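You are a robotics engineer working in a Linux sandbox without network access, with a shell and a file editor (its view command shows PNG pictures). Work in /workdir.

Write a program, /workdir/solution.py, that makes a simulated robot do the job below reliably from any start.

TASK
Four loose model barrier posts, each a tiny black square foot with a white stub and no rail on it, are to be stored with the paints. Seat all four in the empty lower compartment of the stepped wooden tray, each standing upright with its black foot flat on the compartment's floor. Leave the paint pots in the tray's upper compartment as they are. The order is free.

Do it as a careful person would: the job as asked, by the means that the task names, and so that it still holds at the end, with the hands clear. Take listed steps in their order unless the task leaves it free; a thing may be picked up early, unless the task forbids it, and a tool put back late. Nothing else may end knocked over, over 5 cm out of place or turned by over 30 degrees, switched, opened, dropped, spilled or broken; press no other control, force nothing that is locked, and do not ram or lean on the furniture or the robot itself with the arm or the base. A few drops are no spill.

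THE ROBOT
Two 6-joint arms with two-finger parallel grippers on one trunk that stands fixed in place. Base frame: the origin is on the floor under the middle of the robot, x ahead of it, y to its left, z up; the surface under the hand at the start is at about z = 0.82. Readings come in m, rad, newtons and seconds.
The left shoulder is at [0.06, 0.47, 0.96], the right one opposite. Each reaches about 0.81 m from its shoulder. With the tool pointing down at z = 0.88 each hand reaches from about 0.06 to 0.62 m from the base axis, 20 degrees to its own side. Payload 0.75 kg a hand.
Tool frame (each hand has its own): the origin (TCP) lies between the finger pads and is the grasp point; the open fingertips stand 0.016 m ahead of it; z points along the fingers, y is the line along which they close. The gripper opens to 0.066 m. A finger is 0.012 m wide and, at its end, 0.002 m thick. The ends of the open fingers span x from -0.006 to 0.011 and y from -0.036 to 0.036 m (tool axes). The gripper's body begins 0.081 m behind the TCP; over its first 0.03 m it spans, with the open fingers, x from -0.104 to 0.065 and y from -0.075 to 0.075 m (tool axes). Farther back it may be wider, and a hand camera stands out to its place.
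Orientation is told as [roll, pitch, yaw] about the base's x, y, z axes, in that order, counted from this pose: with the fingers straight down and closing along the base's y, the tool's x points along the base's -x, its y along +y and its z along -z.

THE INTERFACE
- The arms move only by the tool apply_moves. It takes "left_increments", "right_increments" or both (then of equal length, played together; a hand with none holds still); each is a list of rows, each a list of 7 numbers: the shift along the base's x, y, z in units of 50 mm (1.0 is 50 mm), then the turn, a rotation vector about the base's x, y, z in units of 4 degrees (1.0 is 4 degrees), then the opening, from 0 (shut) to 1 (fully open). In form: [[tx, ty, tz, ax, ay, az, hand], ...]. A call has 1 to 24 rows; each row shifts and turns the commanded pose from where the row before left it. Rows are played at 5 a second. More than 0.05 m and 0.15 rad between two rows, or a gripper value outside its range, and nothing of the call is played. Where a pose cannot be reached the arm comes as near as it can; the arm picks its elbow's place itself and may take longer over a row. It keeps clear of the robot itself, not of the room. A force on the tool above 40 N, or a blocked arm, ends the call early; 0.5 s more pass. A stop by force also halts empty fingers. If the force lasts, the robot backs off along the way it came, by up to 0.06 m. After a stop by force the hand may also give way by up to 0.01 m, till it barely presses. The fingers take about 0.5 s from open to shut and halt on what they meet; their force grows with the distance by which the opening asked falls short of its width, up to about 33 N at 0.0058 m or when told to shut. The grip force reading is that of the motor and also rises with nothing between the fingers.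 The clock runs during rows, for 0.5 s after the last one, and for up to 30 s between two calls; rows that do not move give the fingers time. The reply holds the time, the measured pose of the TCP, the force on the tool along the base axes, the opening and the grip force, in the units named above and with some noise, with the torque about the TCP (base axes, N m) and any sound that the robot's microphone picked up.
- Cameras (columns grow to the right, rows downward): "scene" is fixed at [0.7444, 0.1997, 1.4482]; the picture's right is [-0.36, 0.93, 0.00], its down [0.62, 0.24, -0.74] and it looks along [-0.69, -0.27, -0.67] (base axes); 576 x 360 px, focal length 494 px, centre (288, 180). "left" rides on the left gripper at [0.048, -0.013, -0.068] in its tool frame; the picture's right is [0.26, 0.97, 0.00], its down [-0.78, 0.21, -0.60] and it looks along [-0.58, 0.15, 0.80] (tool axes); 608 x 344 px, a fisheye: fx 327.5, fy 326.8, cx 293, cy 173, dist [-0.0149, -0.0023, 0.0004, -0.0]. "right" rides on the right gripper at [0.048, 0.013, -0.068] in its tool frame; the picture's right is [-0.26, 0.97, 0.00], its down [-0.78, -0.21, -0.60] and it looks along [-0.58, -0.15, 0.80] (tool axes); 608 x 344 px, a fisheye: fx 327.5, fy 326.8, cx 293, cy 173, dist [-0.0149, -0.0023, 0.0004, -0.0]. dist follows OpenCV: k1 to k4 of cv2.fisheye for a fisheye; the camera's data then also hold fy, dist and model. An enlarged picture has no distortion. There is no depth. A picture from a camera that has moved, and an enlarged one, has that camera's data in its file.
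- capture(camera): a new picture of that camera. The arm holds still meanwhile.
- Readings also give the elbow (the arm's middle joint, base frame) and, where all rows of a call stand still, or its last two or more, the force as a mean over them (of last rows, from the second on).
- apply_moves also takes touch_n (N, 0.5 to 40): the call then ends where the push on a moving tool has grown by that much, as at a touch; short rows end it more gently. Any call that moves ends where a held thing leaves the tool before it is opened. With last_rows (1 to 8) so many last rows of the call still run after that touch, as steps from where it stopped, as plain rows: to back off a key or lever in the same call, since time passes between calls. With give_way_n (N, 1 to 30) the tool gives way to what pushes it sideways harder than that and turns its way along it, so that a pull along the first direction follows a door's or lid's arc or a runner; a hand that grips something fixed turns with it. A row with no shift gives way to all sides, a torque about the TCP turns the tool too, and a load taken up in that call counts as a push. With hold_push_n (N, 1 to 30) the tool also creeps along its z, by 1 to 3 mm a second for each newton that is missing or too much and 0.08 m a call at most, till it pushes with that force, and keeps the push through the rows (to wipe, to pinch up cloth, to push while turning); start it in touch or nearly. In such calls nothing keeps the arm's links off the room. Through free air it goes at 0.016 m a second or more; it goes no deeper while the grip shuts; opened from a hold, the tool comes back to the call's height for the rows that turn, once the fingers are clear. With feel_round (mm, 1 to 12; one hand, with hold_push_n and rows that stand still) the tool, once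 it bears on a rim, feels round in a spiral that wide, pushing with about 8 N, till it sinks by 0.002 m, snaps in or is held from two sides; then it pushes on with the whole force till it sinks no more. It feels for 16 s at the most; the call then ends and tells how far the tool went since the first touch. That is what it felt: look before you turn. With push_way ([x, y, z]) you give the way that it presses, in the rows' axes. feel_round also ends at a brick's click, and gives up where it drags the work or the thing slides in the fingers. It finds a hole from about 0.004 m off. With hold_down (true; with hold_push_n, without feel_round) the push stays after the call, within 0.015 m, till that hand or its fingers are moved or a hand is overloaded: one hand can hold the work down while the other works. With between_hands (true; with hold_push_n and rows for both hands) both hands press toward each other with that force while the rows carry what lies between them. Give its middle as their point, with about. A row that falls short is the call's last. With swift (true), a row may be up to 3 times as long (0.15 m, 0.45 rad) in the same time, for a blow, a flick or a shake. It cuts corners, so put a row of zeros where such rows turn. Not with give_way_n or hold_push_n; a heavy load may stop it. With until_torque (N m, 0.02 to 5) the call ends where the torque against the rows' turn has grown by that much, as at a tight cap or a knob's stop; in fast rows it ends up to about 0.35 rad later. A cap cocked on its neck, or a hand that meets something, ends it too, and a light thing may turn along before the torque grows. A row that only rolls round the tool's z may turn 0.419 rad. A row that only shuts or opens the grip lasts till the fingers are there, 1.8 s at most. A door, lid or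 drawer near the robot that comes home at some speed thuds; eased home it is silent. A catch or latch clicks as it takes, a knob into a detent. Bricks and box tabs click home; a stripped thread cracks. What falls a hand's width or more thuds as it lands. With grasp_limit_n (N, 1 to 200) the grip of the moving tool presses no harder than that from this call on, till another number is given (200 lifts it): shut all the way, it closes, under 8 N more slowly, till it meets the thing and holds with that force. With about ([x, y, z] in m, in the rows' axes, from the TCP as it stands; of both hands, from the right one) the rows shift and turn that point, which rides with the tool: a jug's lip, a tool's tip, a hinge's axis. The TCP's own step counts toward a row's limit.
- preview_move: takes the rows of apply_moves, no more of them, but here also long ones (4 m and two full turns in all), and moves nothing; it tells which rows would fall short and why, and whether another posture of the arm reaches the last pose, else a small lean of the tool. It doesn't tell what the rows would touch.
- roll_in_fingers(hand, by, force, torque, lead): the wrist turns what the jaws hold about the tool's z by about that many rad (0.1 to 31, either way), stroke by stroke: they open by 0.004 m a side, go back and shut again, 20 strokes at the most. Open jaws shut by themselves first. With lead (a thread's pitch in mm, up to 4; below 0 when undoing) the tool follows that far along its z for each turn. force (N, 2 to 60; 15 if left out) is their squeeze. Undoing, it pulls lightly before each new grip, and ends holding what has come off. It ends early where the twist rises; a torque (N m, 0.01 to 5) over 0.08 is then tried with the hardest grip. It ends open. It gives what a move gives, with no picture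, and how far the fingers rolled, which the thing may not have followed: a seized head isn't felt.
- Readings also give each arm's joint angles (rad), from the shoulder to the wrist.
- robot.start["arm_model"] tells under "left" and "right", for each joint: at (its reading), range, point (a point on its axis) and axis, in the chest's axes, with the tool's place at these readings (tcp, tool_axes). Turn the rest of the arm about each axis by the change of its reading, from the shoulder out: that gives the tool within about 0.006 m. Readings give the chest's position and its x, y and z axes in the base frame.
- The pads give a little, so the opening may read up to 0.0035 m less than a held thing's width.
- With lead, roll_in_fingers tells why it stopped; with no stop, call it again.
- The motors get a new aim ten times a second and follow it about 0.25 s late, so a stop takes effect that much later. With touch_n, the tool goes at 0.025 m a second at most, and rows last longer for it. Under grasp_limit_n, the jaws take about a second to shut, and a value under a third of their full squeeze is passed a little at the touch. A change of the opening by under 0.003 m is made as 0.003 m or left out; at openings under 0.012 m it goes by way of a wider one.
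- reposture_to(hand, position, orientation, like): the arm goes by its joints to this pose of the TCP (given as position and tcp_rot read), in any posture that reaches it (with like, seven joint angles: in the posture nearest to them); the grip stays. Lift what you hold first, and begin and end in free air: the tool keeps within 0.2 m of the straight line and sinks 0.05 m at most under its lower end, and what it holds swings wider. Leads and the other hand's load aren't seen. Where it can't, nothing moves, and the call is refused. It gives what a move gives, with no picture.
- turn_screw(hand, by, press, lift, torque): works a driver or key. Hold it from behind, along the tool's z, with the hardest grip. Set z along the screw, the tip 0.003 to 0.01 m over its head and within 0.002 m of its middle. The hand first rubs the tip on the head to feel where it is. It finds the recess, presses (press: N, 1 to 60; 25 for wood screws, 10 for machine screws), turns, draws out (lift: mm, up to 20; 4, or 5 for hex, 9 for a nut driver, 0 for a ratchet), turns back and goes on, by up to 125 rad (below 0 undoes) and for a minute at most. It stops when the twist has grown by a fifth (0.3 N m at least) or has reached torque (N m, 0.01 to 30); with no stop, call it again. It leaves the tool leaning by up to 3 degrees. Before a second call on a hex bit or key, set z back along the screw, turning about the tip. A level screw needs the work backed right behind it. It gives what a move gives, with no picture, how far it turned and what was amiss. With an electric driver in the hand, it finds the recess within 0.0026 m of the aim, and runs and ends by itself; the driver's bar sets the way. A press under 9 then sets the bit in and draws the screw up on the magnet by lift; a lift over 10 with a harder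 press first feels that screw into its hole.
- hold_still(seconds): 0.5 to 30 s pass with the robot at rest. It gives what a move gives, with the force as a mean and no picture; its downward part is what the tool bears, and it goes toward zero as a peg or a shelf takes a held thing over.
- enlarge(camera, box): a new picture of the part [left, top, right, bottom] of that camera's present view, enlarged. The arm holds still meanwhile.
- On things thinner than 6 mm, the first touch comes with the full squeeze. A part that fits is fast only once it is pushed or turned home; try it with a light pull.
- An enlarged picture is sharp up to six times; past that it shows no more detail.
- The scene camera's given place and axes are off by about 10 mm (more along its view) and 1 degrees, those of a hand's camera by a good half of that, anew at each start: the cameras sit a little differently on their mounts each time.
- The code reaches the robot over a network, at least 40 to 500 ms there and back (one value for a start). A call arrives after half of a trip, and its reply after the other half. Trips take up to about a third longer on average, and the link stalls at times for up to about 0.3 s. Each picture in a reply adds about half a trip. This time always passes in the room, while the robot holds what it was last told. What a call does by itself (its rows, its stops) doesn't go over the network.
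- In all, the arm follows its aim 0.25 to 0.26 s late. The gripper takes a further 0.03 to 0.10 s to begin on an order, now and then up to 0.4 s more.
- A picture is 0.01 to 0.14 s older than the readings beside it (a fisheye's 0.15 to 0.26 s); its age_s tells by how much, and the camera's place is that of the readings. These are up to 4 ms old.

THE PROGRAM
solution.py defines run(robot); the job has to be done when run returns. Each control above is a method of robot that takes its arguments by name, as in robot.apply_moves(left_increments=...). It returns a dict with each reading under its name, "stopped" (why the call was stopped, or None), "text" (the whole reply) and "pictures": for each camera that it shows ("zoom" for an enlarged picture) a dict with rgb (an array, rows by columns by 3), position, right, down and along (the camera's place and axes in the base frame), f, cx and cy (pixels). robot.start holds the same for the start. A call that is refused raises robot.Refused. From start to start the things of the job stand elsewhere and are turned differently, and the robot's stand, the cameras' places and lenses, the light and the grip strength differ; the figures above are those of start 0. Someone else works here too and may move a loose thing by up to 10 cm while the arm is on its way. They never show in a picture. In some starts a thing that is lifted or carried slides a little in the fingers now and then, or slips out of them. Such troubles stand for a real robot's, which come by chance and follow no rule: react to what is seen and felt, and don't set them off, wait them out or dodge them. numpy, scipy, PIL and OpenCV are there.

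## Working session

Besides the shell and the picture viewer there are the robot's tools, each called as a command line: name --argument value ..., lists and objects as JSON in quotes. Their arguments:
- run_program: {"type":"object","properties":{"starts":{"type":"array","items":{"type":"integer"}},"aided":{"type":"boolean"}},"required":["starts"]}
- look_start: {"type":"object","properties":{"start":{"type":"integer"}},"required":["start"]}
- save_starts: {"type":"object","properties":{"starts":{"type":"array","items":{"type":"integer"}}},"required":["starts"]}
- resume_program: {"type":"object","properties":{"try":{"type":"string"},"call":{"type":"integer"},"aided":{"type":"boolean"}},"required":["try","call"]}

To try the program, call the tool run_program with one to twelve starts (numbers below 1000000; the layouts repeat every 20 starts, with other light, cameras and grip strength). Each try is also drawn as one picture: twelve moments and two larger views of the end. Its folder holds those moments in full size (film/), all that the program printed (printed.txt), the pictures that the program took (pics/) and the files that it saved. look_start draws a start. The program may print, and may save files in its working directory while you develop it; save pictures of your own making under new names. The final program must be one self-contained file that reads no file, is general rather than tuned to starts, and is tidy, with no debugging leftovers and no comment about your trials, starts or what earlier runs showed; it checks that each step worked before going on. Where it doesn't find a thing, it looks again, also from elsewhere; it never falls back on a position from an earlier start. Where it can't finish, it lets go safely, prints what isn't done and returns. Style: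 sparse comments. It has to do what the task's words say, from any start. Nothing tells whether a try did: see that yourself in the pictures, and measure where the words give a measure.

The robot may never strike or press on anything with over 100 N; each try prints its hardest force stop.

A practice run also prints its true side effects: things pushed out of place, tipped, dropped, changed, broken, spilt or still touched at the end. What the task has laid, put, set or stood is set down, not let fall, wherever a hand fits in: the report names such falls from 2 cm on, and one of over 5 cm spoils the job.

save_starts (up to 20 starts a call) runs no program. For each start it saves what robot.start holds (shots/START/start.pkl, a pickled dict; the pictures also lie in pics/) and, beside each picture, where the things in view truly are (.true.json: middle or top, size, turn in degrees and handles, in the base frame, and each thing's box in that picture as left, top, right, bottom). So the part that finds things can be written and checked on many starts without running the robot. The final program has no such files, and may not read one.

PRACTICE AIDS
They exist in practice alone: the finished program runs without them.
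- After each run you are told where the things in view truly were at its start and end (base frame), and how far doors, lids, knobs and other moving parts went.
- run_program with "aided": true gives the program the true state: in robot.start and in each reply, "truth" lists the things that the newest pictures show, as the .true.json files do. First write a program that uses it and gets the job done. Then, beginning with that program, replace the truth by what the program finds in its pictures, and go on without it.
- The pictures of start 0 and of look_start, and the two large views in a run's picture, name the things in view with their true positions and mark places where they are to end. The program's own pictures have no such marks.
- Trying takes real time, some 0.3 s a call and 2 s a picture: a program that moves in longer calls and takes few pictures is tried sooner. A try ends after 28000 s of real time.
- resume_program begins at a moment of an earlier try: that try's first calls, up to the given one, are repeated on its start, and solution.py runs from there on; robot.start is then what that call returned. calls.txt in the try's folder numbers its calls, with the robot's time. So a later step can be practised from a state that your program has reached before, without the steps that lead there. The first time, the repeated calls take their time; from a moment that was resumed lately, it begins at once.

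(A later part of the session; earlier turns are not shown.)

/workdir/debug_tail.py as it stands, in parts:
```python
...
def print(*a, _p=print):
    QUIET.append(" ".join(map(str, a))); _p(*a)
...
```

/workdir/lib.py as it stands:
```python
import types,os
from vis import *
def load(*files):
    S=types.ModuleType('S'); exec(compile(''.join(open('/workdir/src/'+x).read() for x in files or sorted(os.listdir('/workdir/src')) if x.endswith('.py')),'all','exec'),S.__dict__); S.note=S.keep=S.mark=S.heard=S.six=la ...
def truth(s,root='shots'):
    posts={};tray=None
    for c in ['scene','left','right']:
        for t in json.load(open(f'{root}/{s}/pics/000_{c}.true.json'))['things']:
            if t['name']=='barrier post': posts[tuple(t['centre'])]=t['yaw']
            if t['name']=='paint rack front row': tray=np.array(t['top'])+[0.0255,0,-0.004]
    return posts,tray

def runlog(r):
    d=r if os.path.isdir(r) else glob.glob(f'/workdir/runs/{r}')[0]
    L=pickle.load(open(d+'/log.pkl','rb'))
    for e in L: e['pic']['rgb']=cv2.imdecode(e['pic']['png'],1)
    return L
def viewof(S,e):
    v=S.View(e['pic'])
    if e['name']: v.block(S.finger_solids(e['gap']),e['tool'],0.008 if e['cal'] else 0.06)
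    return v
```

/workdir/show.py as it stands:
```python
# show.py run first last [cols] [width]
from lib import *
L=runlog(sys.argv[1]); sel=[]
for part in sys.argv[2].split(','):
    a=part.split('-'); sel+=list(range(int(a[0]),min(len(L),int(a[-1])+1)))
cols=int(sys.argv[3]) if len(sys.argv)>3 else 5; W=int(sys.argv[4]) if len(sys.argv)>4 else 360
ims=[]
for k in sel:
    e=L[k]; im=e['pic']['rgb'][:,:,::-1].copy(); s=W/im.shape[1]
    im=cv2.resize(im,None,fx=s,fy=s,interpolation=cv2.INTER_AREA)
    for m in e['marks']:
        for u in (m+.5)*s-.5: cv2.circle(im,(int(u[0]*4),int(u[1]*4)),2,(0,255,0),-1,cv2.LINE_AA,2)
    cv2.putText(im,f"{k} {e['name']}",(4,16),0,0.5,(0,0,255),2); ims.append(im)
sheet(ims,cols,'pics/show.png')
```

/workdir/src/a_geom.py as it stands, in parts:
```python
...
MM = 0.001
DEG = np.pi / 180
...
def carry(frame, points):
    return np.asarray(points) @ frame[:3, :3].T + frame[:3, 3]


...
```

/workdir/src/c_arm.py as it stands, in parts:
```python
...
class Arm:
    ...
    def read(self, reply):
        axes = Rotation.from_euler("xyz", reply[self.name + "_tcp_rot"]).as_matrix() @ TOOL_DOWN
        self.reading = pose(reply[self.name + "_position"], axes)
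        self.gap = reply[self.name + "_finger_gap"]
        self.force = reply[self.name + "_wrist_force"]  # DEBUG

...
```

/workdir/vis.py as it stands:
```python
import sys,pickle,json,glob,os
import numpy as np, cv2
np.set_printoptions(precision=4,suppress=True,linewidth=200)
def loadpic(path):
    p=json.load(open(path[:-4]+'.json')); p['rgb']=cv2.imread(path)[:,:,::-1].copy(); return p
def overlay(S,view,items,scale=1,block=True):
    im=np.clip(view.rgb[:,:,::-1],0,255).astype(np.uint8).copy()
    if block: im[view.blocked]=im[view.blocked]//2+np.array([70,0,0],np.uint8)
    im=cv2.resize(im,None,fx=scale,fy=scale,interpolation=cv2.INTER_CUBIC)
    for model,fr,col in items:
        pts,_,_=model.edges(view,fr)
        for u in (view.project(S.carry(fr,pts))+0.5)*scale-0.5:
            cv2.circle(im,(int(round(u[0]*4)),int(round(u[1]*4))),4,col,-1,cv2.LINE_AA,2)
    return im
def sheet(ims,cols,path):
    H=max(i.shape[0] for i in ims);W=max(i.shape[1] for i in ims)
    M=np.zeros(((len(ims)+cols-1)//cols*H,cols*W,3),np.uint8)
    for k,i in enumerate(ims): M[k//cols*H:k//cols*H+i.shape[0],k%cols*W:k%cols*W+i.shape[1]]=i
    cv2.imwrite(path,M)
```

run_program --starts '[2,3,4,5,8,14]' --aided true

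```text
start 2: the program ran to its end; ended at 319 s after 141 calls; force stops 0; side effects: none; picture: runs/016_start2/film.png
truly, at the start (base frame, m): barrier post middle [0.219, 0.03, 0.829], turned 163.0 degrees; paint rack front row top [0.374, 0.0, 0.824], turned -90.0 degrees; barrier post middle [0.3, 0.054, 0.829], turned 39.0 degrees; barrier post middle [0.306, -0.078, 0.829], turned -23.0 degrees; barrier post middle [0.256, -0.236, 0.829], turned 59.0 degrees; dusty sand pot lid middle [0.428, -0.104, 0.908], turned -102.0 degrees; dusty sand paint pot middle [0.427, -0.104, 0.885], turned -102.0 degrees; slate blue pot lid middle [0.428, -0.052, 0.908], turned -79.0 degrees; yellow ochre pot lid middle [0.428, 0.104, 0.908], turned -100.0 degrees; red oxide pot lid middle [0.428, 0.052, 0.908], turned -93.0 degrees; slate blue paint pot middle [0.427, -0.052, 0.885], turned -79.0 degrees; yellow ochre paint pot middle [0.427, 0.104, 0.885], turned -100.0 degrees; moss green pot lid middle [0.428, 0.0, 0.908], turned -86.0 degrees; red oxide paint pot middle [0.427, 0.052, 0.885], turned -93.0 degrees; moss green paint pot middle [0.427, 0.0, 0.885], turned -86.0 degrees; paint rack middle [0.4, 0.0, 0.852], turned -90.0 degrees
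truly, at the end (base frame, m): barrier post middle [0.375, -0.088, 0.834], turned -180.0 degrees; paint rack front row top [0.374, 0.0, 0.824], turned -90.0 degrees; barrier post middle [0.373, 0.089, 0.834], turned 179.0 degrees; barrier post middle [0.373, 0.04, 0.834], turned 0.0 degrees; barrier post middle [0.375, -0.038, 0.834], turned 0.0 degrees; diorama base board middle [0.31, 0.48, 0.824], turned -90.0 degrees; ruler middle [0.48, 0.48, 0.821], turned -90.0 degrees; dusty sand pot lid middle [0.427, -0.104, 0.908], turned -102.0 degrees; dusty sand paint pot middle [0.427, -0.104, 0.885], turned -102.0 degrees; yellow ochre pot lid middle [0.427, 0.104, 0.908], turned -100.0 degrees; sanding block middle [0.53, 0.26, 0.835], turned 0.0 degrees; yellow ochre paint pot middle [0.427, 0.104, 0.885], turned -100.0 degrees; slate blue pot lid middle [0.427, -0.052, 0.908], turned -79.0 degrees; glued barrier post middle [0.58, -0.408, 0.832], turned -100.0 degrees; glued barrier rail middle [0.59, -0.341, 0.836], turned -106.0 degrees; slate blue paint pot middle [0.427, -0.052, 0.885], turned -79.0 degrees
Looking again: a post is not where it was expected.
All four posts stand in the tray's lower compartment.
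cpu 132

start 3: the program ran to its end; ended at 237 s after 123 calls; force stops 0; side effects: none; picture: runs/016_start3/film.png
truly, at the start (base frame, m): barrier post middle [0.315, 0.091, 0.829], turned 50.0 degrees; paint rack front row top [0.424, 0.05, 0.824], turned -90.0 degrees; barrier post middle [0.326, 0.134, 0.829], turned 180.0 degrees; barrier post middle [0.288, -0.047, 0.829], turned -141.0 degrees; barrier post middle [0.343, -0.148, 0.829], turned -28.0 degrees; dusty sand pot lid middle [0.478, -0.054, 0.908], turned -102.0 degrees; slate blue pot lid middle [0.478, -0.002, 0.908], turned -79.0 degrees; dusty sand paint pot middle [0.477, -0.054, 0.885], turned -102.0 degrees; red oxide pot lid middle [0.478, 0.102, 0.908], turned -93.0 degrees; yellow ochre pot lid middle [0.478, 0.154, 0.908], turned -100.0 degrees; moss green pot lid middle [0.478, 0.05, 0.908], turned -86.0 degrees; slate blue paint pot middle [0.477, -0.002, 0.885], turned -79.0 degrees; red oxide paint pot middle [0.477, 0.102, 0.885], turned -93.0 degrees; yellow ochre paint pot middle [0.477, 0.154, 0.885], turned -100.0 degrees; moss green paint pot middle [0.477, 0.05, 0.885], turned -86.0 degrees; paint rack middle [0.45, 0.05, 0.852], turned -90.0 degrees
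truly, at the end (base frame, m): barrier post middle [0.425, 0.088, 0.834], turned 1.0 degrees; paint rack front row top [0.424, 0.05, 0.824], turned -90.0 degrees; barrier post middle [0.423, 0.136, 0.834], turned 0.0 degrees; barrier post middle [0.424, -0.04, 0.834], turned 0.0 degrees; barrier post middle [0.425, 0.0, 0.834], turned 179.0 degrees; diorama base board middle [0.36, 0.53, 0.824], turned -90.0 degrees; yellow ochre pot lid middle [0.477, 0.154, 0.908], turned -100.0 degrees; yellow ochre paint pot middle [0.477, 0.154, 0.885], turned -100.0 degrees; ruler middle [0.53, 0.53, 0.821], turned -90.0 degrees; red oxide pot lid middle [0.477, 0.102, 0.908], turned -93.0 degrees; sanding block middle [0.58, 0.31, 0.835], turned 0.0 degrees; red oxide paint pot middle [0.477, 0.102, 0.885], turned -93.0 degrees
All four posts stand in the tray's lower compartment.
cpu 79

start 4: the program ran to its end; ended at 367 s after 150 calls; force stops 0; side effects: none; picture: runs/016_start4/film.png
truly, at the start (base frame, m): barrier post middle [0.32, 0.267, 0.829], turned 160.0 degrees; paint rack front row top [0.374, 0.0, 0.824], turned -90.0 degrees; barrier post middle [0.313, 0.17, 0.829], turned -131.0 degrees; barrier post middle [0.318, 0.035, 0.829], turned -91.0 degrees; barrier post middle [0.293, -0.093, 0.829], turned 125.0 degrees; slate blue pot lid middle [0.428, -0.052, 0.908], turned -79.0 degrees; moss green pot lid middle [0.428, 0.0, 0.908], turned -86.0 degrees; dusty sand pot lid middle [0.428, -0.104, 0.908], turned -102.0 degrees; red oxide pot lid middle [0.428, 0.052, 0.908], turned -93.0 degrees; slate blue paint pot middle [0.427, -0.052, 0.885], turned -79.0 degrees; moss green paint pot middle [0.427, 0.0, 0.885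], turned -86.0 degrees; dusty sand paint pot middle [0.427, -0.104, 0.885], turned -102.0 degrees; red oxide paint pot middle [0.427, 0.052, 0.885], turned -93.0 degrees; yellow ochre pot lid middle [0.428, 0.104, 0.908], turned -100.0 degrees; paint rack middle [0.4, 0.0, 0.852], turned -90.0 degrees; yellow ochre paint pot middle [0.427, 0.104, 0.885], turned -100.0 degrees
truly, at the end (base frame, m): barrier post middle [0.376, 0.088, 0.834], turned -179.0 degrees; paint rack front row top [0.375, 0.0, 0.824], turned -90.0 degrees; barrier post middle [0.374, 0.049, 0.834], turned 180.0 degrees; barrier post middle [0.374, -0.087, 0.834], turned 180.0 degrees; barrier post middle [0.375, -0.036, 0.834], turned 0.0 degrees; diorama base board middle [0.31, 0.48, 0.824], turned -90.0 degrees; ruler middle [0.48, 0.48, 0.821], turned -90.0 degrees; yellow ochre pot lid middle [0.428, 0.104, 0.908], turned -100.0 degrees; dusty sand pot lid middle [0.428, -0.104, 0.908], turned -102.0 degrees; sanding block middle [0.53, 0.26, 0.835], turned 0.0 degrees; yellow ochre paint pot middle [0.428, 0.104, 0.885], turned -100.0 degrees; dusty sand paint pot middle [0.428, -0.104, 0.885], turned -102.0 degrees; glued barrier post middle [0.58, -0.408, 0.832], turned -100.0 degrees; red oxide pot lid middle [0.428, 0.052, 0.908], turned -93.0 degrees; slate blue pot lid middle [0.428, -0.052, 0.908], turned -79.0 degrees; glued barrier rail middle [0.59, -0.341, 0.836], turned -106.0 degrees
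truly, parts that move: top drawer slides from 0 (shut) to 315 (open) mm: 0 at the start, 0 to 0 on the way, 0 at the end
Looking again: a post is not where it was expected.
All four posts stand in the tray's lower compartment.
cpu 133

start 5: the program ran to its end; ended at 258 s after 133 calls; force stops 0; side effects: none; picture: runs/016_start5/film.png
truly, at the start (base frame, m): barrier post middle [0.386, 0.226, 0.829], turned 143.0 degrees; paint rack front row top [0.424, 0.0, 0.824], turned -90.0 degrees; barrier post middle [0.284, 0.103, 0.829], turned -101.0 degrees; barrier post middle [0.351, -0.17, 0.829], turned 95.0 degrees; barrier post middle [0.431, -0.242, 0.829], turned 69.0 degrees; yellow ochre pot lid middle [0.478, 0.104, 0.908], turned -100.0 degrees; red oxide pot lid middle [0.478, 0.052, 0.908], turned -93.0 degrees; yellow ochre paint pot middle [0.477, 0.104, 0.885], turned -100.0 degrees; red oxide paint pot middle [0.477, 0.052, 0.885], turned -93.0 degrees; moss green pot lid middle [0.478, 0.0, 0.908], turned -86.0 degrees; moss green paint pot middle [0.477, 0.0, 0.885], turned -86.0 degrees; slate blue pot lid middle [0.478, -0.052, 0.908], turned -79.0 degrees; paint rack middle [0.45, 0.0, 0.852], turned -90.0 degrees; slate blue paint pot middle [0.477, -0.052, 0.885], turned -79.0 degrees; dusty sand pot lid middle [0.478, -0.104, 0.908], turned -102.0 degrees; dusty sand paint pot middle [0.477, -0.104, 0.885], turned -102.0 degrees
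truly, at the end (base frame, m): barrier post middle [0.425, 0.038, 0.834], turned 180.0 degrees; paint rack front row top [0.425, 0.0, 0.824], turned -90.0 degrees; barrier post middle [0.425, 0.088, 0.834], turned 180.0 degrees; barrier post middle [0.425, -0.089, 0.834], turned 0.0 degrees; barrier post middle [0.424, -0.048, 0.834], turned 0.0 degrees; diorama base board middle [0.36, 0.48, 0.824], turned -90.0 degrees; ruler middle [0.53, 0.48, 0.821], turned -90.0 degrees; dusty sand pot lid middle [0.478, -0.104, 0.908], turned -102.0 degrees; yellow ochre pot lid middle [0.478, 0.104, 0.908], turned -100.0 degrees; dusty sand paint pot middle [0.478, -0.104, 0.885], turned -102.0 degrees; yellow ochre paint pot middle [0.478, 0.104, 0.885], turned -100.0 degrees; sanding block middle [0.58, 0.26, 0.835], turned 0.0 degrees
All four posts stand in the tray's lower compartment.
cpu 96

start 8: the program ran to its end; ended at 253 s after 121 calls; force stops 0; side effects: none; picture: runs/016_start8/film.png
truly, at the start (base frame, m): barrier post middle [0.29, 0.224, 0.829], turned 137.0 degrees; paint rack front row top [0.424, 0.0, 0.824], turned -90.0 degrees; barrier post middle [0.343, -0.01, 0.829], turned 108.0 degrees; barrier post middle [0.286, 0.026, 0.829], turned 178.0 degrees; barrier post middle [0.258, -0.015, 0.829], turned 32.0 degrees; dusty sand pot lid middle [0.478, -0.104, 0.908], turned -102.0 degrees; slate blue pot lid middle [0.478, -0.052, 0.908], turned -79.0 degrees; dusty sand paint pot middle [0.477, -0.104, 0.885], turned -102.0 degrees; moss green pot lid middle [0.478, 0.0, 0.908], turned -86.0 degrees; slate blue paint pot middle [0.477, -0.052, 0.885], turned -79.0 degrees; yellow ochre pot lid middle [0.478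, 0.104, 0.908], turned -100.0 degrees; moss green paint pot middle [0.477, 0.0, 0.885], turned -86.0 degrees; red oxide pot lid middle [0.478, 0.052, 0.908], turned -93.0 degrees; yellow ochre paint pot middle [0.477, 0.104, 0.885], turned -100.0 degrees; paint rack middle [0.45, 0.0, 0.852], turned -90.0 degrees; red oxide paint pot middle [0.477, 0.052, 0.885], turned -93.0 degrees
truly, at the end (base frame, m): barrier post middle [0.424, 0.089, 0.834], turned -180.0 degrees; paint rack front row top [0.425, 0.0, 0.824], turned -90.0 degrees; barrier post middle [0.422, 0.047, 0.834], turned 180.0 degrees; barrier post middle [0.425, -0.086, 0.834], turned 179.0 degrees; barrier post middle [0.425, -0.038, 0.834], turned 0.0 degrees; diorama base board middle [0.36, 0.48, 0.824], turned -90.0 degrees; ruler middle [0.53, 0.48, 0.821], turned -90.0 degrees; yellow ochre pot lid middle [0.478, 0.104, 0.908], turned -100.0 degrees; dusty sand pot lid middle [0.478, -0.104, 0.908], turned -102.0 degrees; yellow ochre paint pot middle [0.478, 0.104, 0.885], turned -100.0 degrees; dusty sand paint pot middle [0.478, -0.104, 0.885], turned -102.0 degrees; sanding block middle [0.58, 0.26, 0.835], turned 0.0 degrees; red oxide pot lid middle [0.478, 0.052, 0.908], turned -93.0 degrees
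All four posts stand in the tray's lower compartment.
cpu 88

start 14: the program ran to its end; ended at 641 s after 236 calls; force stops 0; side effects: none; picture: runs/016_start14/film.png
truly, at the start (base frame, m): barrier post middle [0.316, 0.234, 0.829], turned 65.0 degrees; paint rack front row top [0.474, 0.0, 0.824], turned -90.0 degrees; barrier post middle [0.328, 0.122, 0.829], turned 119.0 degrees; barrier post middle [0.399, -0.189, 0.829], turned -40.0 degrees; barrier post middle [0.376, -0.235, 0.829], turned -94.0 degrees; dusty sand pot lid middle [0.528, -0.104, 0.908], turned -102.0 degrees; dusty sand paint pot middle [0.527, -0.104, 0.885], turned -102.0 degrees; slate blue pot lid middle [0.528, -0.052, 0.908], turned -79.0 degrees; slate blue paint pot middle [0.527, -0.052, 0.885], turned -79.0 degrees; moss green pot lid middle [0.528, 0.0, 0.908], turned -86.0 degrees; moss green paint pot middle [0.527, 0.0, 0.885], turned -86.0 degrees; yellow ochre pot lid middle [0.528, 0.104, 0.908], turned -100.0 degrees; red oxide pot lid middle [0.528, 0.052, 0.908], turned -93.0 degrees; paint rack middle [0.5, 0.0, 0.852], turned -90.0 degrees; yellow ochre paint pot middle [0.527, 0.104, 0.885], turned -100.0 degrees; red oxide paint pot middle [0.527, 0.052, 0.885], turned -93.0 degrees
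truly, at the end (base frame, m): barrier post middle [0.504, 0.046, 0.834], turned 8.0 degrees; paint rack front row top [0.512, -0.001, 0.824], turned -82.0 degrees; barrier post middle [0.498, 0.085, 0.834], turned -173.0 degrees; barrier post middle [0.52, -0.09, 0.834], turned 7.0 degrees; barrier post middle [0.518, -0.049, 0.834], turned -172.0 degrees; diorama base board middle [0.41, 0.48, 0.824], turned -90.0 degrees; ruler middle [0.58, 0.48, 0.821], turned -90.0 degrees
Looking again: a post is not where it was expected.
Looking again: no loose post can be taken.
Looking again: no loose post can be taken.
Looking again: no loose post can be taken.
Looking again: no loose post can be taken.
Looking again: no loose post can be taken.
Looking again: no loose post can be taken.
Looking again: no loose post can be taken.
Looking again: no loose post can be taken.
Looking again: no loose post can be taken.
Looking again: no loose post can be taken.
Not done: 3 of 4 posts are seated, 1 could not be seated and 0 were not found.
cpu 306
```

```bash
cd /workdir && head -150 runs/016_start14/notes.txt
```

```text
5s v-1 scene tray <505 -6 831 h1 t0.7> 0.8933
18s v1 calib left 0.98 [-1.9 0.8 0.5 0.1 0.0 -0.1]
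18s v2 hand tray <518 -4 832 h-1 t4.8> 0.8288
25s v3 calib right 0.99 [4.9 -0.3 -0.3 -0.1 0.1 0.1]
25s v4   anchor 0.81 change [-7.9 1.0 8.9 3.2 5.0 -0.8] error [-7.9 1.0 8.9 3.2 5.0 -0.8]
34s v5   anchor 0.81 change [1.3 -0.2 1.1 0.1 0.6 0.2] error [-4.9 -0.9 7.8 -1.5 5.1 2.3]
34s v6   spot [322 119 820] <320 118 825 h119 t0.7>
34s v7   spot [308 232 820] <307 230 824 h66 t0.9>
34s v8   spot [ 375 -243  820] <373 -240 823 h87 t0.8>
45s v9   anchor 0.96 change [2.3 -1.5 3.6 0.0 -0.2 -0.3] error [-2.5 -2.3 11.4 -1.5 4.9 1.9]
51s v10   anchor 0.81 change [-3.5 -1.2 -4.3 -0.6 -0.2 0.8] error [-6.1 -3.5 7.1 -2.1 4.8 2.7]
51s v11   spot [ 398 -195  820] <397 -193 822 h141 t1.1>
51s v11 survey <320 118 820 h119 t0.0> <307 230 820 h66 t0.0> <374 -240 820 h87 t0.0> <397 -193 820 h141 t0.0>
51s v11 choose <320 118 820 h119 t0.0> 0.4 left lean 18 narrow False
62s v12   sight 0.79 [-2.6 -6.0 6.0 -1.0 1.6 -2.3]
67s v13   sight 0.76 [-0.7 0.2 0.1 -0.1 0.2 -0.1]
67s v13   miss [2.9 -0.1 3.2 -0.0 -0.1 0.1]
69s v14   sight 0.76 [-0.3 -0.1 -0.2 0.1 0.0 -0.2]
69s v14   miss [-1.8 -1.6 0.2 0.1 0.0 0.4]
71s v15   sight 0.77 [0.2 0.0 0.2 -0.1 0.0 0.1]
71s v15   miss [1.8 -0.0 0.0 0.0 0.0 -0.1]
73s v16   sight 0.77 [0.6 0.2 0.2 0.0 0.0 -0.0]
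73s v16   miss [0.6 0.5 1.3 0.0 0.3 -0.3]
75s v16   shut 0.0106 0.01128
77s v17   held 0.81 [0.6 0.3 0.5 -0.3 -1.1 0.1] gap 0.0106
77s v17 target <-27 90 4 h-180 t0.0> 0.3
77s v17   convey 0 2
82s v18   anchor 0.82 change [2.0 4.1 -2.7 -1.3 1.2 1.5] error [-5.6 -0.2 -1.9 -2.4 3.9 4.2]
82s v19   held 0.71 [-0.1 -0.0 0.5 0.1 0.6 -0.1] gap 0.0106
86s v20   anchor 0.91 change [0.3 4.7 -0.8 0.2 -0.0 0.4] error [-5.2 4.5 -2.7 -2.2 3.9 4.6]
86s v21   held 0.74 [0.0 -0.0 -0.2 -0.1 -0.2 -0.0] gap 0.0106
86s v21   miss [1.0 -7.2 -6.2 -0.6 -0.2 -0.4]
91s v21   down [0.0 -3.0 2.9 -0.4 -0.5 0.2] [-11.1, 14.0, 2.9]
92s v21   down [0.7 -1.4 2.7 -0.5 -0.7 -0.4] [7.1, -7.9, 9.4]
92s v22   anchor 0.88 change [0.5 0.5 0.0 -0.1 -0.0 -0.2] error [-4.8 5.0 -2.6 -2.3 3.9 4.4]
92s v23   held 0.71 [-0.0 0.2 0.2 -0.2 0.6 -0.0] gap 0.0106
92s v23   miss [-2.1 4.0 -0.5 0.8 0.6 0.3]
99s v24   sight 0.82 [2.1 -1.8 0.4 -0.0 -0.1 -0.6]
99s v24 choose <307 230 820 h66 t0.0> 1.4 left lean 18 narrow False
Looking again: a post is not where it was expected.
140s v26   anchor 0.72 change [-5.2 -3.7 7.0 -0.0 0.7 -1.9] error [-10.0 1.3 4.0 -2.3 4.7 2.6]
140s v27   spot [398 225 820] <398 225 820 h62 t0.8>
140s v28   spot [470  84 824] <469 84 825 h-0 t1.3>
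154s v29   anchor 0.97 change [2.3 -1.6 -0.5 1.3 -0.5 -0.7] error [-5.7 -0.6 8.4 4.5 4.5 -1.5]
154s v30   spot [ 399 -193  820] <397 -193 823 h141 t0.6>
154s v31   spot [ 377 -239  820] <375 -239 824 h87 t0.8>
154s v31 survey <398 225 820 h62 t0.0> <469 84 824 h-0 t0.0> <397 -193 820 h141 t0.0> <375 -239 820 h87 t0.0>
154s v31 choose <398 225 820 h62 t0.0> 1.7 left lean 18 narrow False
175s v32   sight 0.72 [-0.1 -0.3 6.7 0.2 1.6 -1.9]
180s v33   sight 0.7 [-0.6 0.4 -0.2 -0.0 -0.0 -0.2]
180s v33   miss [-0.8 -0.9 8.3 0.0 -0.3 0.2]
184s v34   sight 0.69 [-0.2 0.2 0.1 -0.1 0.1 -0.1]
184s v34   miss [-0.2 -1.6 -0.1 0.4 0.2 0.0]
190s v34   shut 0.0106 0.01128
192s v35   held 0.66 [0.3 0.3 -1.4 -0.1 -0.4 -0.1] gap 0.0106
192s v35 target <-27 50 4 h0 t0.0> 2
192s v35   convey 0 3
198s v36   anchor 0.93 change [6.2 2.4 0.7 0.1 1.1 1.3] error [-4.7 3.8 -2.1 -2.4 4.2 3.8]
198s v37   held 0.67 [0.1 -0.0 -0.0 -0.1 0.2 -0.0] gap 0.0106
205s v38   anchor 0.86 change [0.3 0.8 -0.7 0.1 0.0 0.3] error [-4.5 4.6 -2.7 -2.3 4.2 4.1]
205s v39   held 0.7 [-0.0 0.0 -0.0 0.2 -0.1 0.0] gap 0.0106
205s v39   miss [1.3 -1.7 -7.0 0.1 0.1 -0.2]
209s v39   down [-0.3 -1.0 3.0 0.0 -0.4 -0.2] [-12.2, 15.5, 3.1]
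210s v39   down [0.7 -0.9 2.8 -0.3 -0.3 0.1] [7.0, -8.3, 9.4]
210s v40   anchor 0.85 change [0.3 0.4 -0.2 0.0 0.0 0.0] error [-4.2 5.0 -2.9 -2.3 4.2 4.1]
210s v41   held 0.7 [-0.0 -0.0 0.0 -0.1 -0.1 0.1] gap 0.0106
210s v41   miss [-1.3 1.9 -0.6 0.2 0.7 0.2]
217s v42   sight 0.8 [1.7 -1.3 0.5 -0.1 0.1 -0.1]
217s v42 choose <397 -193 820 h141 t0.0> 0.4 right lean 18 narrow False
227s v43   sight 0.8 [3.4 6.8 11.1 -0.4 0.7 1.5]
232s v44   sight 0.79 [-0.6 -0.5 -0.2 0.5 0.3 0.3]
232s v44   miss [1.1 -2.6 4.4 -0.2 0.7 -0.1]
234s v45   sight 0.73 [-0.5 -0.1 -0.3 -0.1 0.1 0.1]
234s v45   miss [1.2 -0.6 1.7 0.1 -0.3 -0.3]
237s v45   shut 0.0106 0.01128
239s v46   held 0.74 [1.2 0.1 0.7 -0.2 -1.6 -0.1] gap 0.0106
239s v46 target <-27 -90 4 h-180 t0.0> 0.3
239s v46   convey 0 3
242s v47   anchor 0.86 change [-0.4 -4.7 3.2 0.2 0.6 -0.5] error [-6.6 -5.4 0.7 4.7 4.1 -1.9]
242s v48   held 0.7 [0.1 -0.0 0.1 -0.0 1.1 0.1] gap 0.0106
250s v49   anchor 0.75 change [0.4 -0.8 -0.7 -0.0 0.1 -0.2] error [-6.3 -6.1 0.0 4.7 4.2 -2.1]
250s v50   held 0.66 [-0.1 -0.0 0.0 0.0 -1.0 -0.1] gap 0.0106
250s v50   miss [1.2 2.4 -5.9 0.3 0.9 -0.1]
256s v50   down [-0.6 -0.5 3.6 0.4 -0.2 0.0] [-11.4, -12.2, 4.1]
256s v51   anchor 0.78 change [-0.2 -0.0 0.2 0.0 0.0 0.0] error [-6.4 -6.1 0.2 4.7 4.2 -2.1]
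256s v52   held 0.67 [0.0 -0.0 -0.1 -0.0 -0.2 0.0] gap 0.0106
256s v52   miss [1.0 0.2 -1.5 -0.3 0.3 0.1]
265s v53   sight 0.82 [0.2 -0.1 0.7 0.0 0.1 -0.5]
265s v53 choose <375 -239 820 h87 t0.0> 1.5 right lean 24 narrow False
273s v54   sight 0.81 [-16.3 0.1 -6.9 1.0 3.6 2.1]
278s v55   sight 0.78 [0.4 2.0 0.4 0.3 0.1 0.7]
278s v55   miss [0.8 -1.2 5.7 -0.5 -0.5 -0.5]
280s v56   sight 0.77 [-0.0 0.2 0.1 0.0 0.1 0.1]
280s v56   miss [0.9 1.5 1.0 -1.0 -0.0 0.0]
283s v56   shut 0.0106 0.01128
285s v57   held 0.78 [0.4 0.1 -0.4 -0.4 -1.0 -0.4] gap 0.0106
285s v57 target <-27 -50 4 h1 t0.0> 1.3
285s v57   convey 0 3
294s v58   anchor 0.8 change [-20.5 0.1 -7.1 1.4 4.1 -3.1] error [-31.2 -4.8 -0.2 4.8 4.4 -5.1]
294s v59   held 0.69 [0.4 -0.2 0.0 0.0 1.4 -0.4] gap 0.0106
302s v60   anchor 0.86 change [-19.5 -1.4 -0.8 0.2 -0.1 -4.1] error [-50.7 -6.2 -1.0 5.0 4.3 -9.2]
302s v61   held 0.64 [0.5 0.0 -1.1 -0.1 -0.5 -0.0] gap 0.0106
302s v61   miss [15.4 3.7 -12.5 -0.3 1.2 4.4]
310s v61   down [-1.7 2.6 3.4 0.8 -0.1 -0.0] [-14.4, -14.8, 6.3]
311s v61   down [1.0 0.7 2.2 0.2 -0.5 0.2] [11.0, 15.7, 13.1]
311s v62   anchor 0.78 change [1.0 -1.0 1.1 -0.1 -0.1 -0.2] error [-49.7 -7.2 0.0 4.9 4.1 -9.4]
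311s v63   held 0.82 [-0.6 -0.1 0.7 -0.1 0.5 -0.3] gap 0.0106
311s v63   miss [-1.2 -2.5 -0.8 -0.7 0.2 -0.3]
318s v64   sight 0.78 [1.1 -1.7 0.4 0.3 0.5 -0.1]
327s v65   anchor failed
327s v66   spot [499  54 820] <501 54 818 h11 t0.0>
327s v67   spot [489  92 824] <493 93 819 h10 t0.0>
335s v68   anchor failed
335s v69   spot [517 -39 820] <518 -40 819 h11 t0.4>
348s v70   anchor 0.73 change [-3.0 16.0 6.6 1.0 0.5 2.3] error [-53.0 9.1 6.0 5.7 4.1 -7.0]
348s v71   spot [468 -93 824] <467 -92 826 h0 t0.7>
348s v71 survey <501 54 820 h11 t0.0> <493 93 824 h10 t0.0> <518 -40 820 h11 t0.0> <467 -92 824 h0 t0.0>
Looking again: no loose post can be taken.
363s v72   anchor failed
363s v73   spot [498  53 820] <499 53 818 h11 t0.2>
363s v74   spot [488  91 824] <491 92 819 h10 t0.1>
379s v75   anchor 0.81 change [-0.9 2.3 -0.1 -0.8 -0.1 -0.5] error [-53.9 11.4 5.9 4.9 3.9 -7.5]
379s v76   spot [468 -93 824] <467 -92 826 h0 t0.5>
379s v77   spot [471 -51 824] <470 -51 826 h1 t0.6>
379s v77 survey <499 53 820 h11 t0.0> <491 92 824 h10 t0.0> <467 -92 824 h0 t0.0> <470 -51 824 h1 t0.0>
Looking again: no loose post can be taken.
392s v78   anchor failed
392s v79   spot [498  53 820] <499 53 819 h11 t0.0>
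392s v80   spot [488  91 824] <491 92 819 h10 t0.1>
408s v81   anchor 0.8 change [-0.7 1.3 0.5 -0.0 -0.0 -0.2] error [-54.6 12.7 6.4 4.8 3.9 -7.7]
408s v82   spot [468 -93 824] <467 -92 826 h-0 t0.6>
408s v83   spot [471 -51 824] <470 -51 826 h1 t0.6>
408s v83 survey <499 53 820 h11 t0.0> <491 92 824 h10 t0.0> <467 -92 824 h-0 t0.0> <470 -51 824 h1 t0.0>
Looking again: no loose post can be taken.
424s v84   anchor failed
424s v85   spot [498  53 820] <499 53 819 h11 t0.1>
424s v86   spot [488  91 824] <491 92 819 h10 t0.1>
439s v87   anchor 0.8 change [-0.3 0.0 0.0 0.0 -0.0 -0.1] error [-55.0 12.7 6.5 4.8 3.9 -7.8]
439s v88   spot [468 -92 824] <467 -92 826 h-0 t0.5>
439s v89   spot [471 -51 824] <470 -51 826 h1 t0.5>
439s v89 survey <499 53 820 h11 t0.0> <491 92 824 h10 t0.0> <467 -92 824 h-0 t0.0> <470 -51 824 h1 t0.0>
Looking again: no loose post can be taken.
455s v90   anchor failed
455s v91   spot [498  54 820] <499 53 819 h11 t0.2>
455s v92   spot [488  92 824] <491 92 819 h10 t0.1>
471s v93   anchor 0.8 change [-0.1 -0.6 -0.2 0.0 -0.0 0.0] error [-55.0 12.2 6.3 4.9 3.8 -7.7]
471s v94   spot [471 -51 824] <470 -51 826 h1 t0.5>
471s v95   spot [468 -92 824] <467 -92 826 h-0 t0.5>
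471s v95 survey <499 53 820 h11 t0.0> <491 92 824 h10 t0.0> <470 -51 824 h1 t0.0> <467 -92 824 h-0 t0.0>
Looking again: no loose post can be taken.
```

View /workdir/runs/016_start14/film.png

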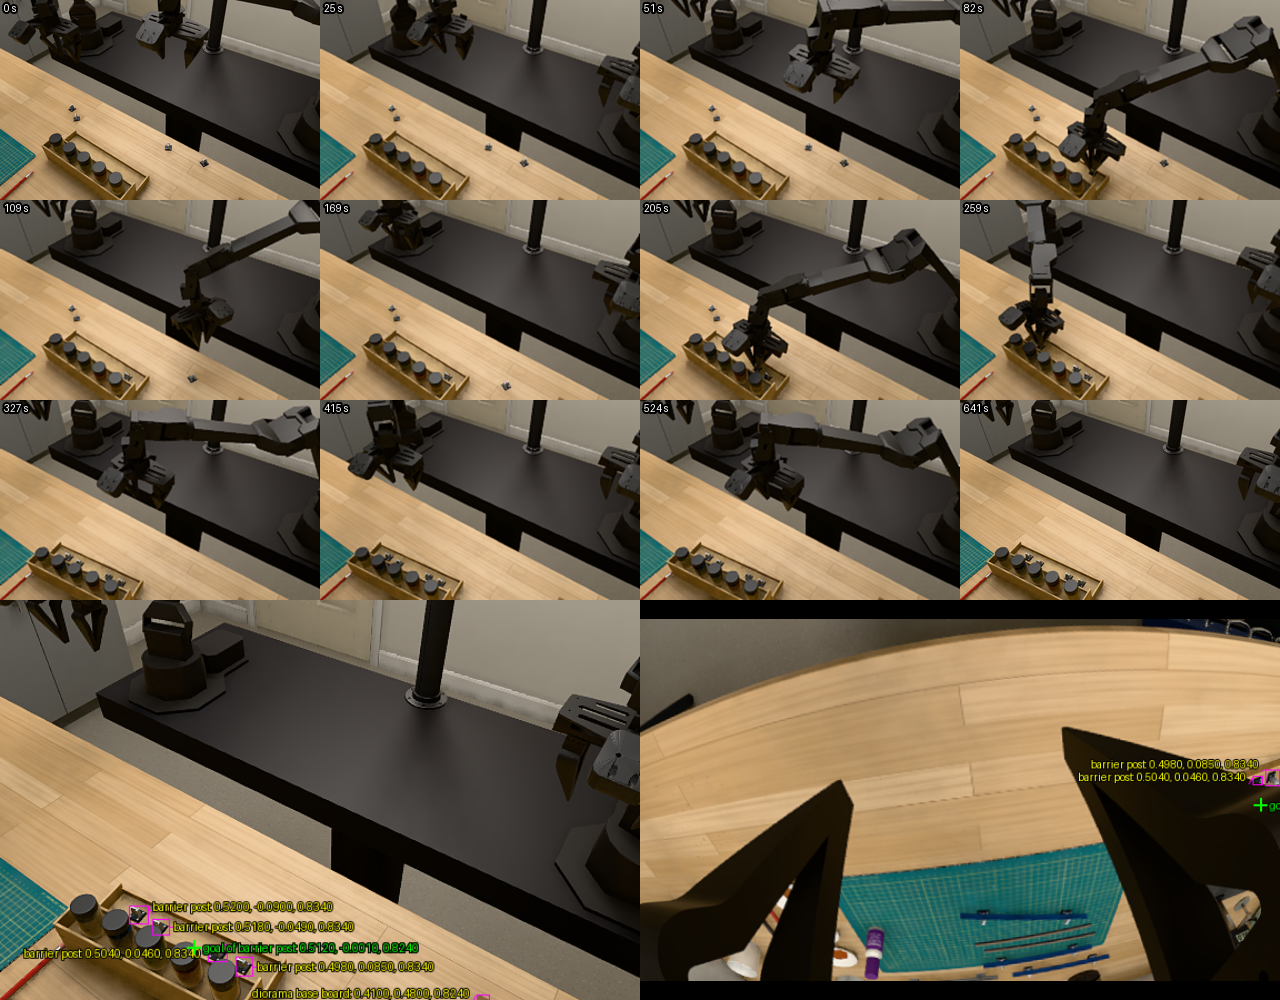

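```bash
cd /workdir && python3 show.py runs/016_start14 47,49,54,57,58,60,62,64 3 600; grep -n "" runs/016_start14/calls.txt | sed -n 108,135p | cut -c1-260; cat runs/016_start14/printed.txt | tail -20
```

```text
108:108 264.9 s enlarge
109:109 272.9 s apply_moves
110:110 273.2 s enlarge
111:111 278.4 s apply_moves
112:112 278.6 s enlarge
113:113 280.3 s apply_moves
114:114 280.6 s enlarge
115:115 283.1 s apply_moves
116:116 284.9 s apply_moves
117:117 285.2 s enlarge
118:118 291.6 s apply_moves
119:119 294.4 s apply_moves
120:120 294.7 s capture
121:121 297.6 s enlarge
122:122 302.0 s apply_moves
123:123 302.3 s capture
124:124 305.0 s enlarge
125:125 309.7 s apply_moves
126:126 310.9 s apply_moves
127:127 311.2 s capture
128:128 314.1 s enlarge
129:129 316.1 s apply_moves
130:130 317.9 s apply_moves
131:131 318.2 s enlarge
132:132 322.5 s apply_moves
133:133 325.6 s apply_moves
134:134 327.1 s apply_moves
135:135 327.4 s capture
Looking again: a post is not where it was expected.
Looking again: no loose post can be taken.
Looking again: no loose post can be taken.
Looking again: no loose post can be taken.
Looking again: no loose post can be taken.
Looking again: no loose post can be taken.
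Looking again: no loose post can be taken.
Looking again: no loose post can be taken.
Looking again: no loose post can be taken.
Looking again: no loose post can be taken.
Looking again: no loose post can be taken.
Not done: 3 of 4 posts are seated, 1 could not be seated and 0 were not found.
cpu 306
```

View /workdir/pics/show.png

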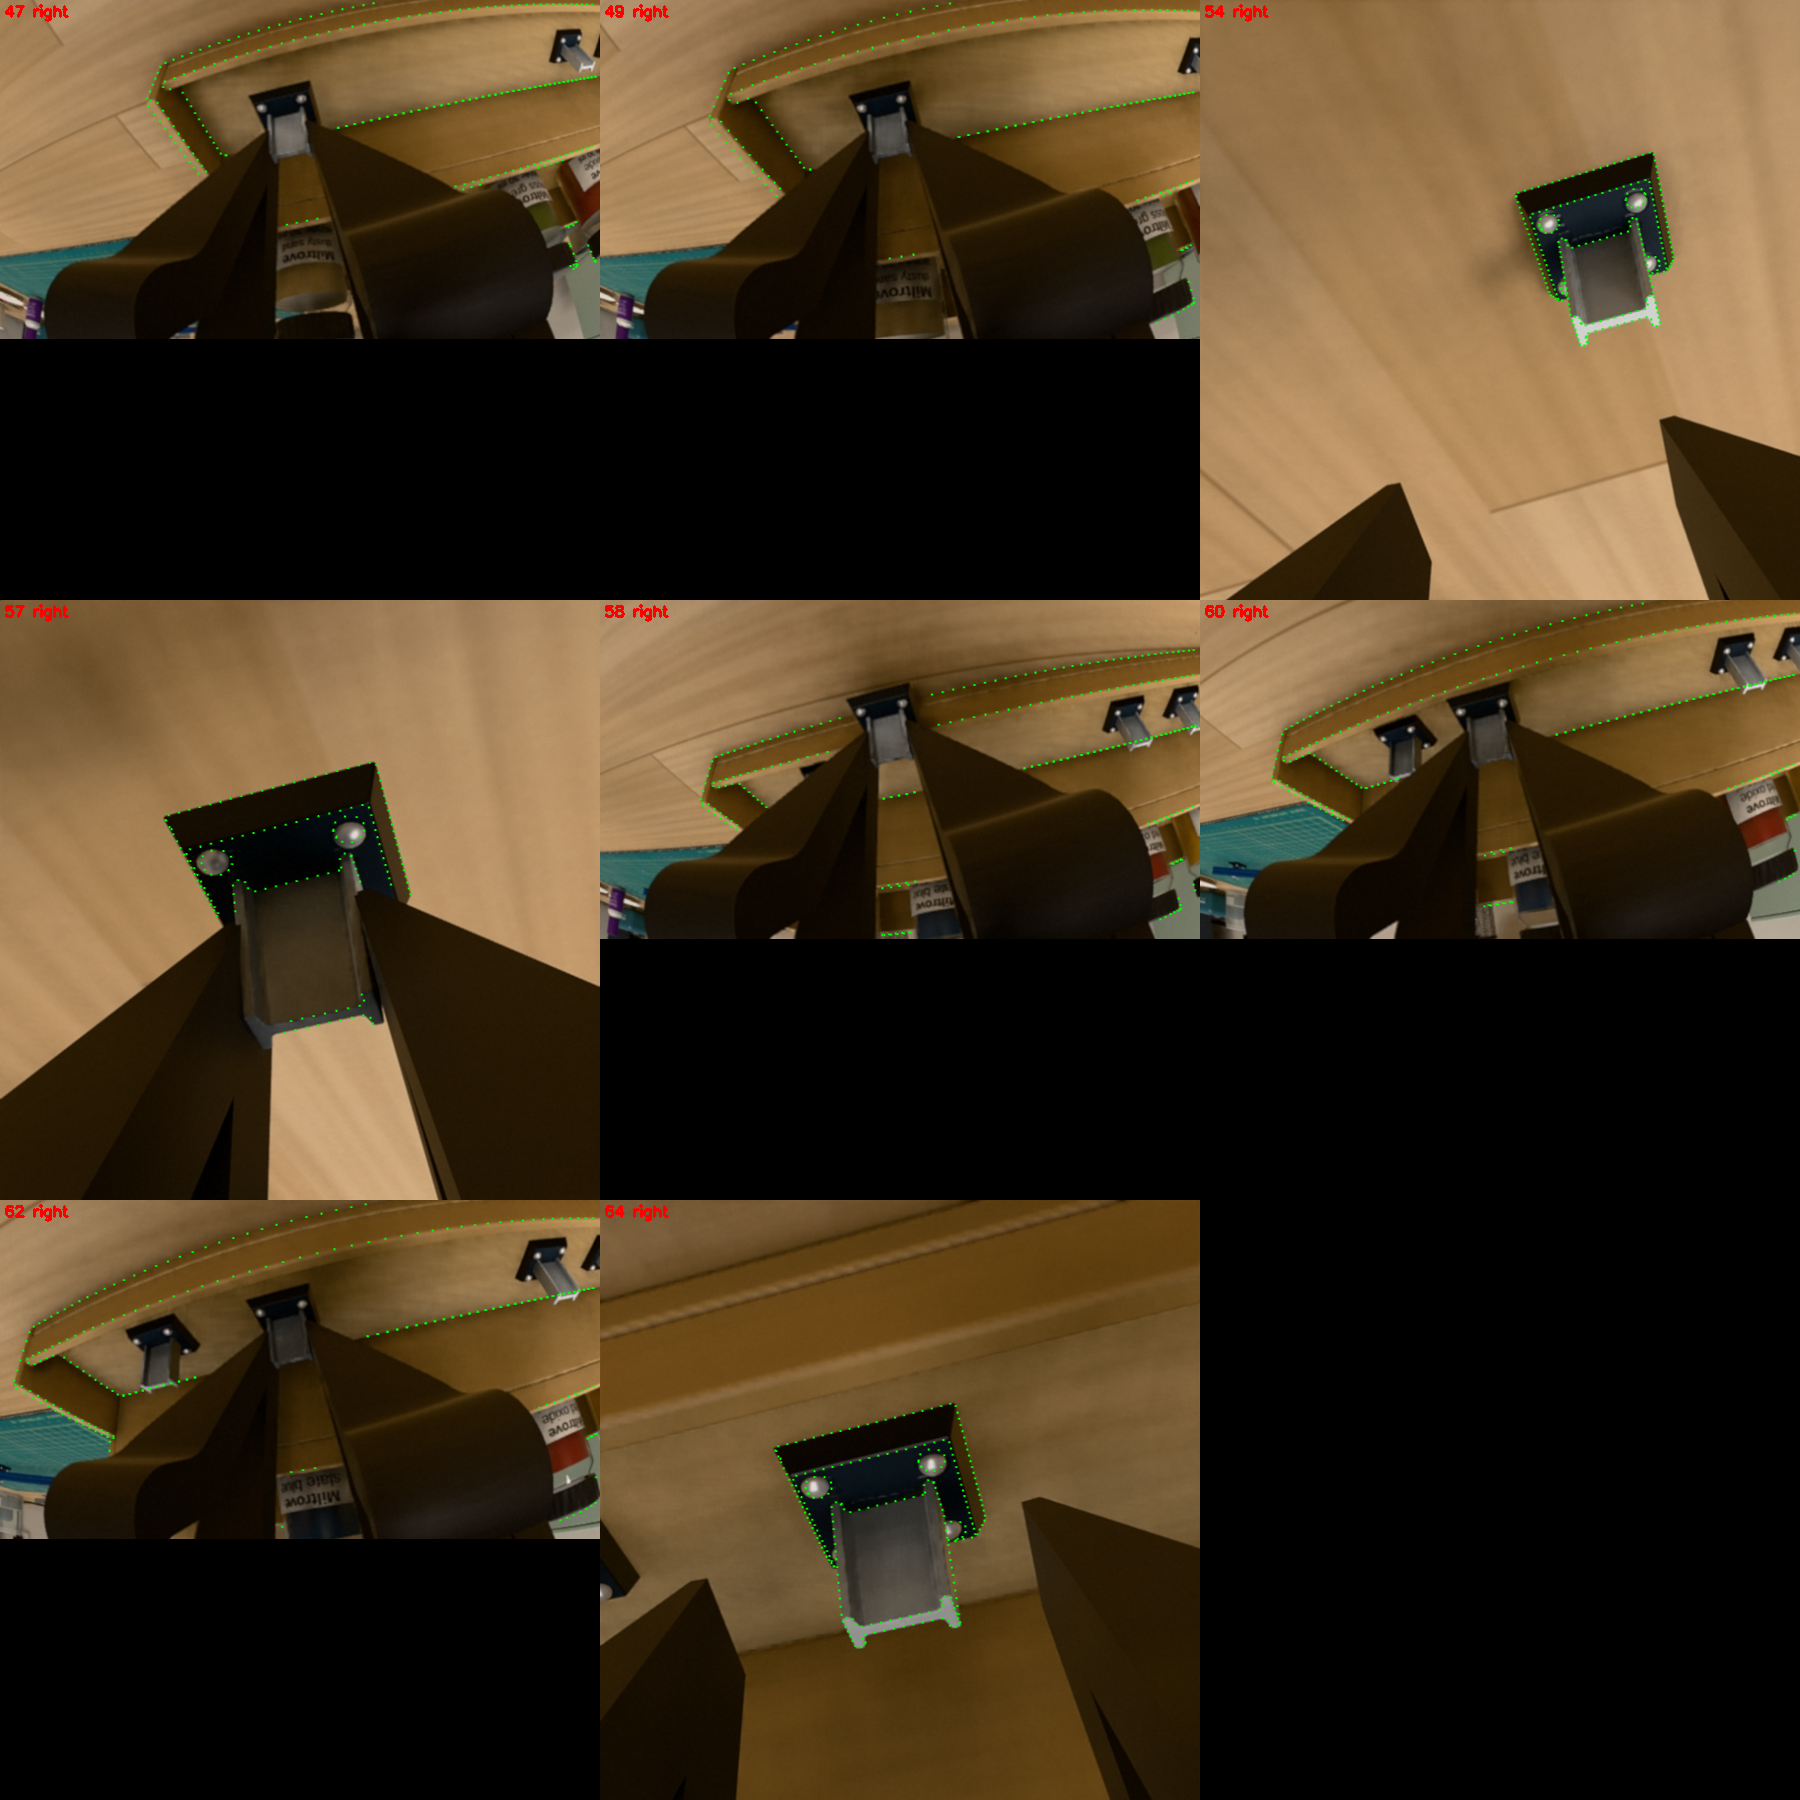

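```bash
cd /workdir && cat > q41.py <<'EOF'
from lib import *
S=load(); MM=1e-3; DEG=np.pi/180
L=runlog('016_start14')
print(open('runs/016_start14/notes.txt').read().splitlines()[2])
for k in (46,47,49,51,54,55,56,57,58,60,62):
    e=L[k]; 
    print(k,e['tag'],'tool',(e['tool'][:3,3]*1e3).round(1),'err',(e['error'][:3]*1e3).round(1),np.degrees(e['error'][3:]).round(1),'z axis',e['tool'][:3,2].round(2),'tip',(S.carry(e['tool'],S.TIP)*1e3).round(1))
EOF
python3 q41.py; sed -n 116,126p runs/016_start14/calls.txt; ls runs/016_start14 runs/016_start14/film
```

```text
18s v2 hand tray <518 -4 832 h-1 t4.8> 0.8288
46 zoom tool [ 400.9 -186.6  880.7] err [-6.2 -0.7 -2.5] [ 4.5  3.5 -1.4] z axis [ 0.25 -0.18 -0.95] tip [ 402.2 -187.5  864.4]
47 full tool [460.3 -91.5 875.2] err [-6.2 -0.7 -2.5] [ 4.5  3.5 -1.4] z axis [ 0.27  0.01 -0.96] tip [461.2 -91.5 858.9]
49 full tool [469.3 -94.  859.1] err [-6.6 -5.4  0.7] [ 4.7  4.1 -1.9] z axis [ 0.3  -0.   -0.95] tip [470.8 -94.1 842.8]
51 full tool [470.2 -92.9 852.9] err [-6.3 -6.1  0. ] [ 4.7  4.2 -2.1] z axis [ 0.29  0.01 -0.96] tip [471.5 -92.9 836.6]
54 zoom tool [ 372.4 -263.5  885.5] err [-6.5 -6.1 -0.5] [ 4.7  4.1 -2.1] z axis [-0.03  0.43 -0.9 ] tip [ 371.7 -259.8  869.5]
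55 zoom tool [ 358.3 -241.2  852.3] err [-10.6  -5.    7.4] [ 3.8  0.5 -2. ] z axis [ 0.01  0.4  -0.91] tip [ 358.4 -237.9  836.3]
56 zoom tool [ 361.  -239.   847.7] err [-10.7  -4.9   7. ] [ 3.5  0.4 -2. ] z axis [ 0.02  0.41 -0.91] tip [ 361.3 -235.7  831.6]
57 zoom tool [ 359.  -239.2  879.2] err [-10.7  -4.9   6.9] [ 3.5  0.3 -2. ] z axis [ 0.01  0.41 -0.91] tip [ 359.1 -235.9  863.2]
58 full tool [454.  -55.4 866.6] err [-10.7  -4.9   6.9] [ 3.5  0.3 -2. ] z axis [ 0.37 -0.04 -0.93] tip [456.7 -56.1 850.5]
60 full tool [472.6 -54.9 863.1] err [-31.2  -4.8  -0.2] [ 4.8  4.4 -5.1] z axis [ 0.42  0.   -0.91] tip [476.2 -54.8 847.1]
62 full tool [468.5 -49.3 849.7] err [-50.7  -6.2  -1. ] [ 5.   4.3 -9.2] z axis [ 0.41  0.02 -0.91] tip [471.9 -49.  833.7]
116 284.9 s apply_moves
117 285.2 s enlarge
118 291.6 s apply_moves
119 294.4 s apply_moves
120 294.7 s capture
121 297.6 s enlarge
122 302.0 s apply_moves
123 302.3 s capture
124 305.0 s enlarge
125 309.7 s apply_moves
126 310.9 s apply_moves
runs/016_start14:
calls.txt
film
film.png
log.pkl
notes.txt
pics
printed.txt
solution.py

runs/016_start14/film:
00_0s.png
01_25s.png
02_51s.png
03_82s.png
04_109s.png
05_169s.png
06_205s.png
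07_259s.png
08_327s.png
09_415s.png
10_524s.png
11_641s.png
```

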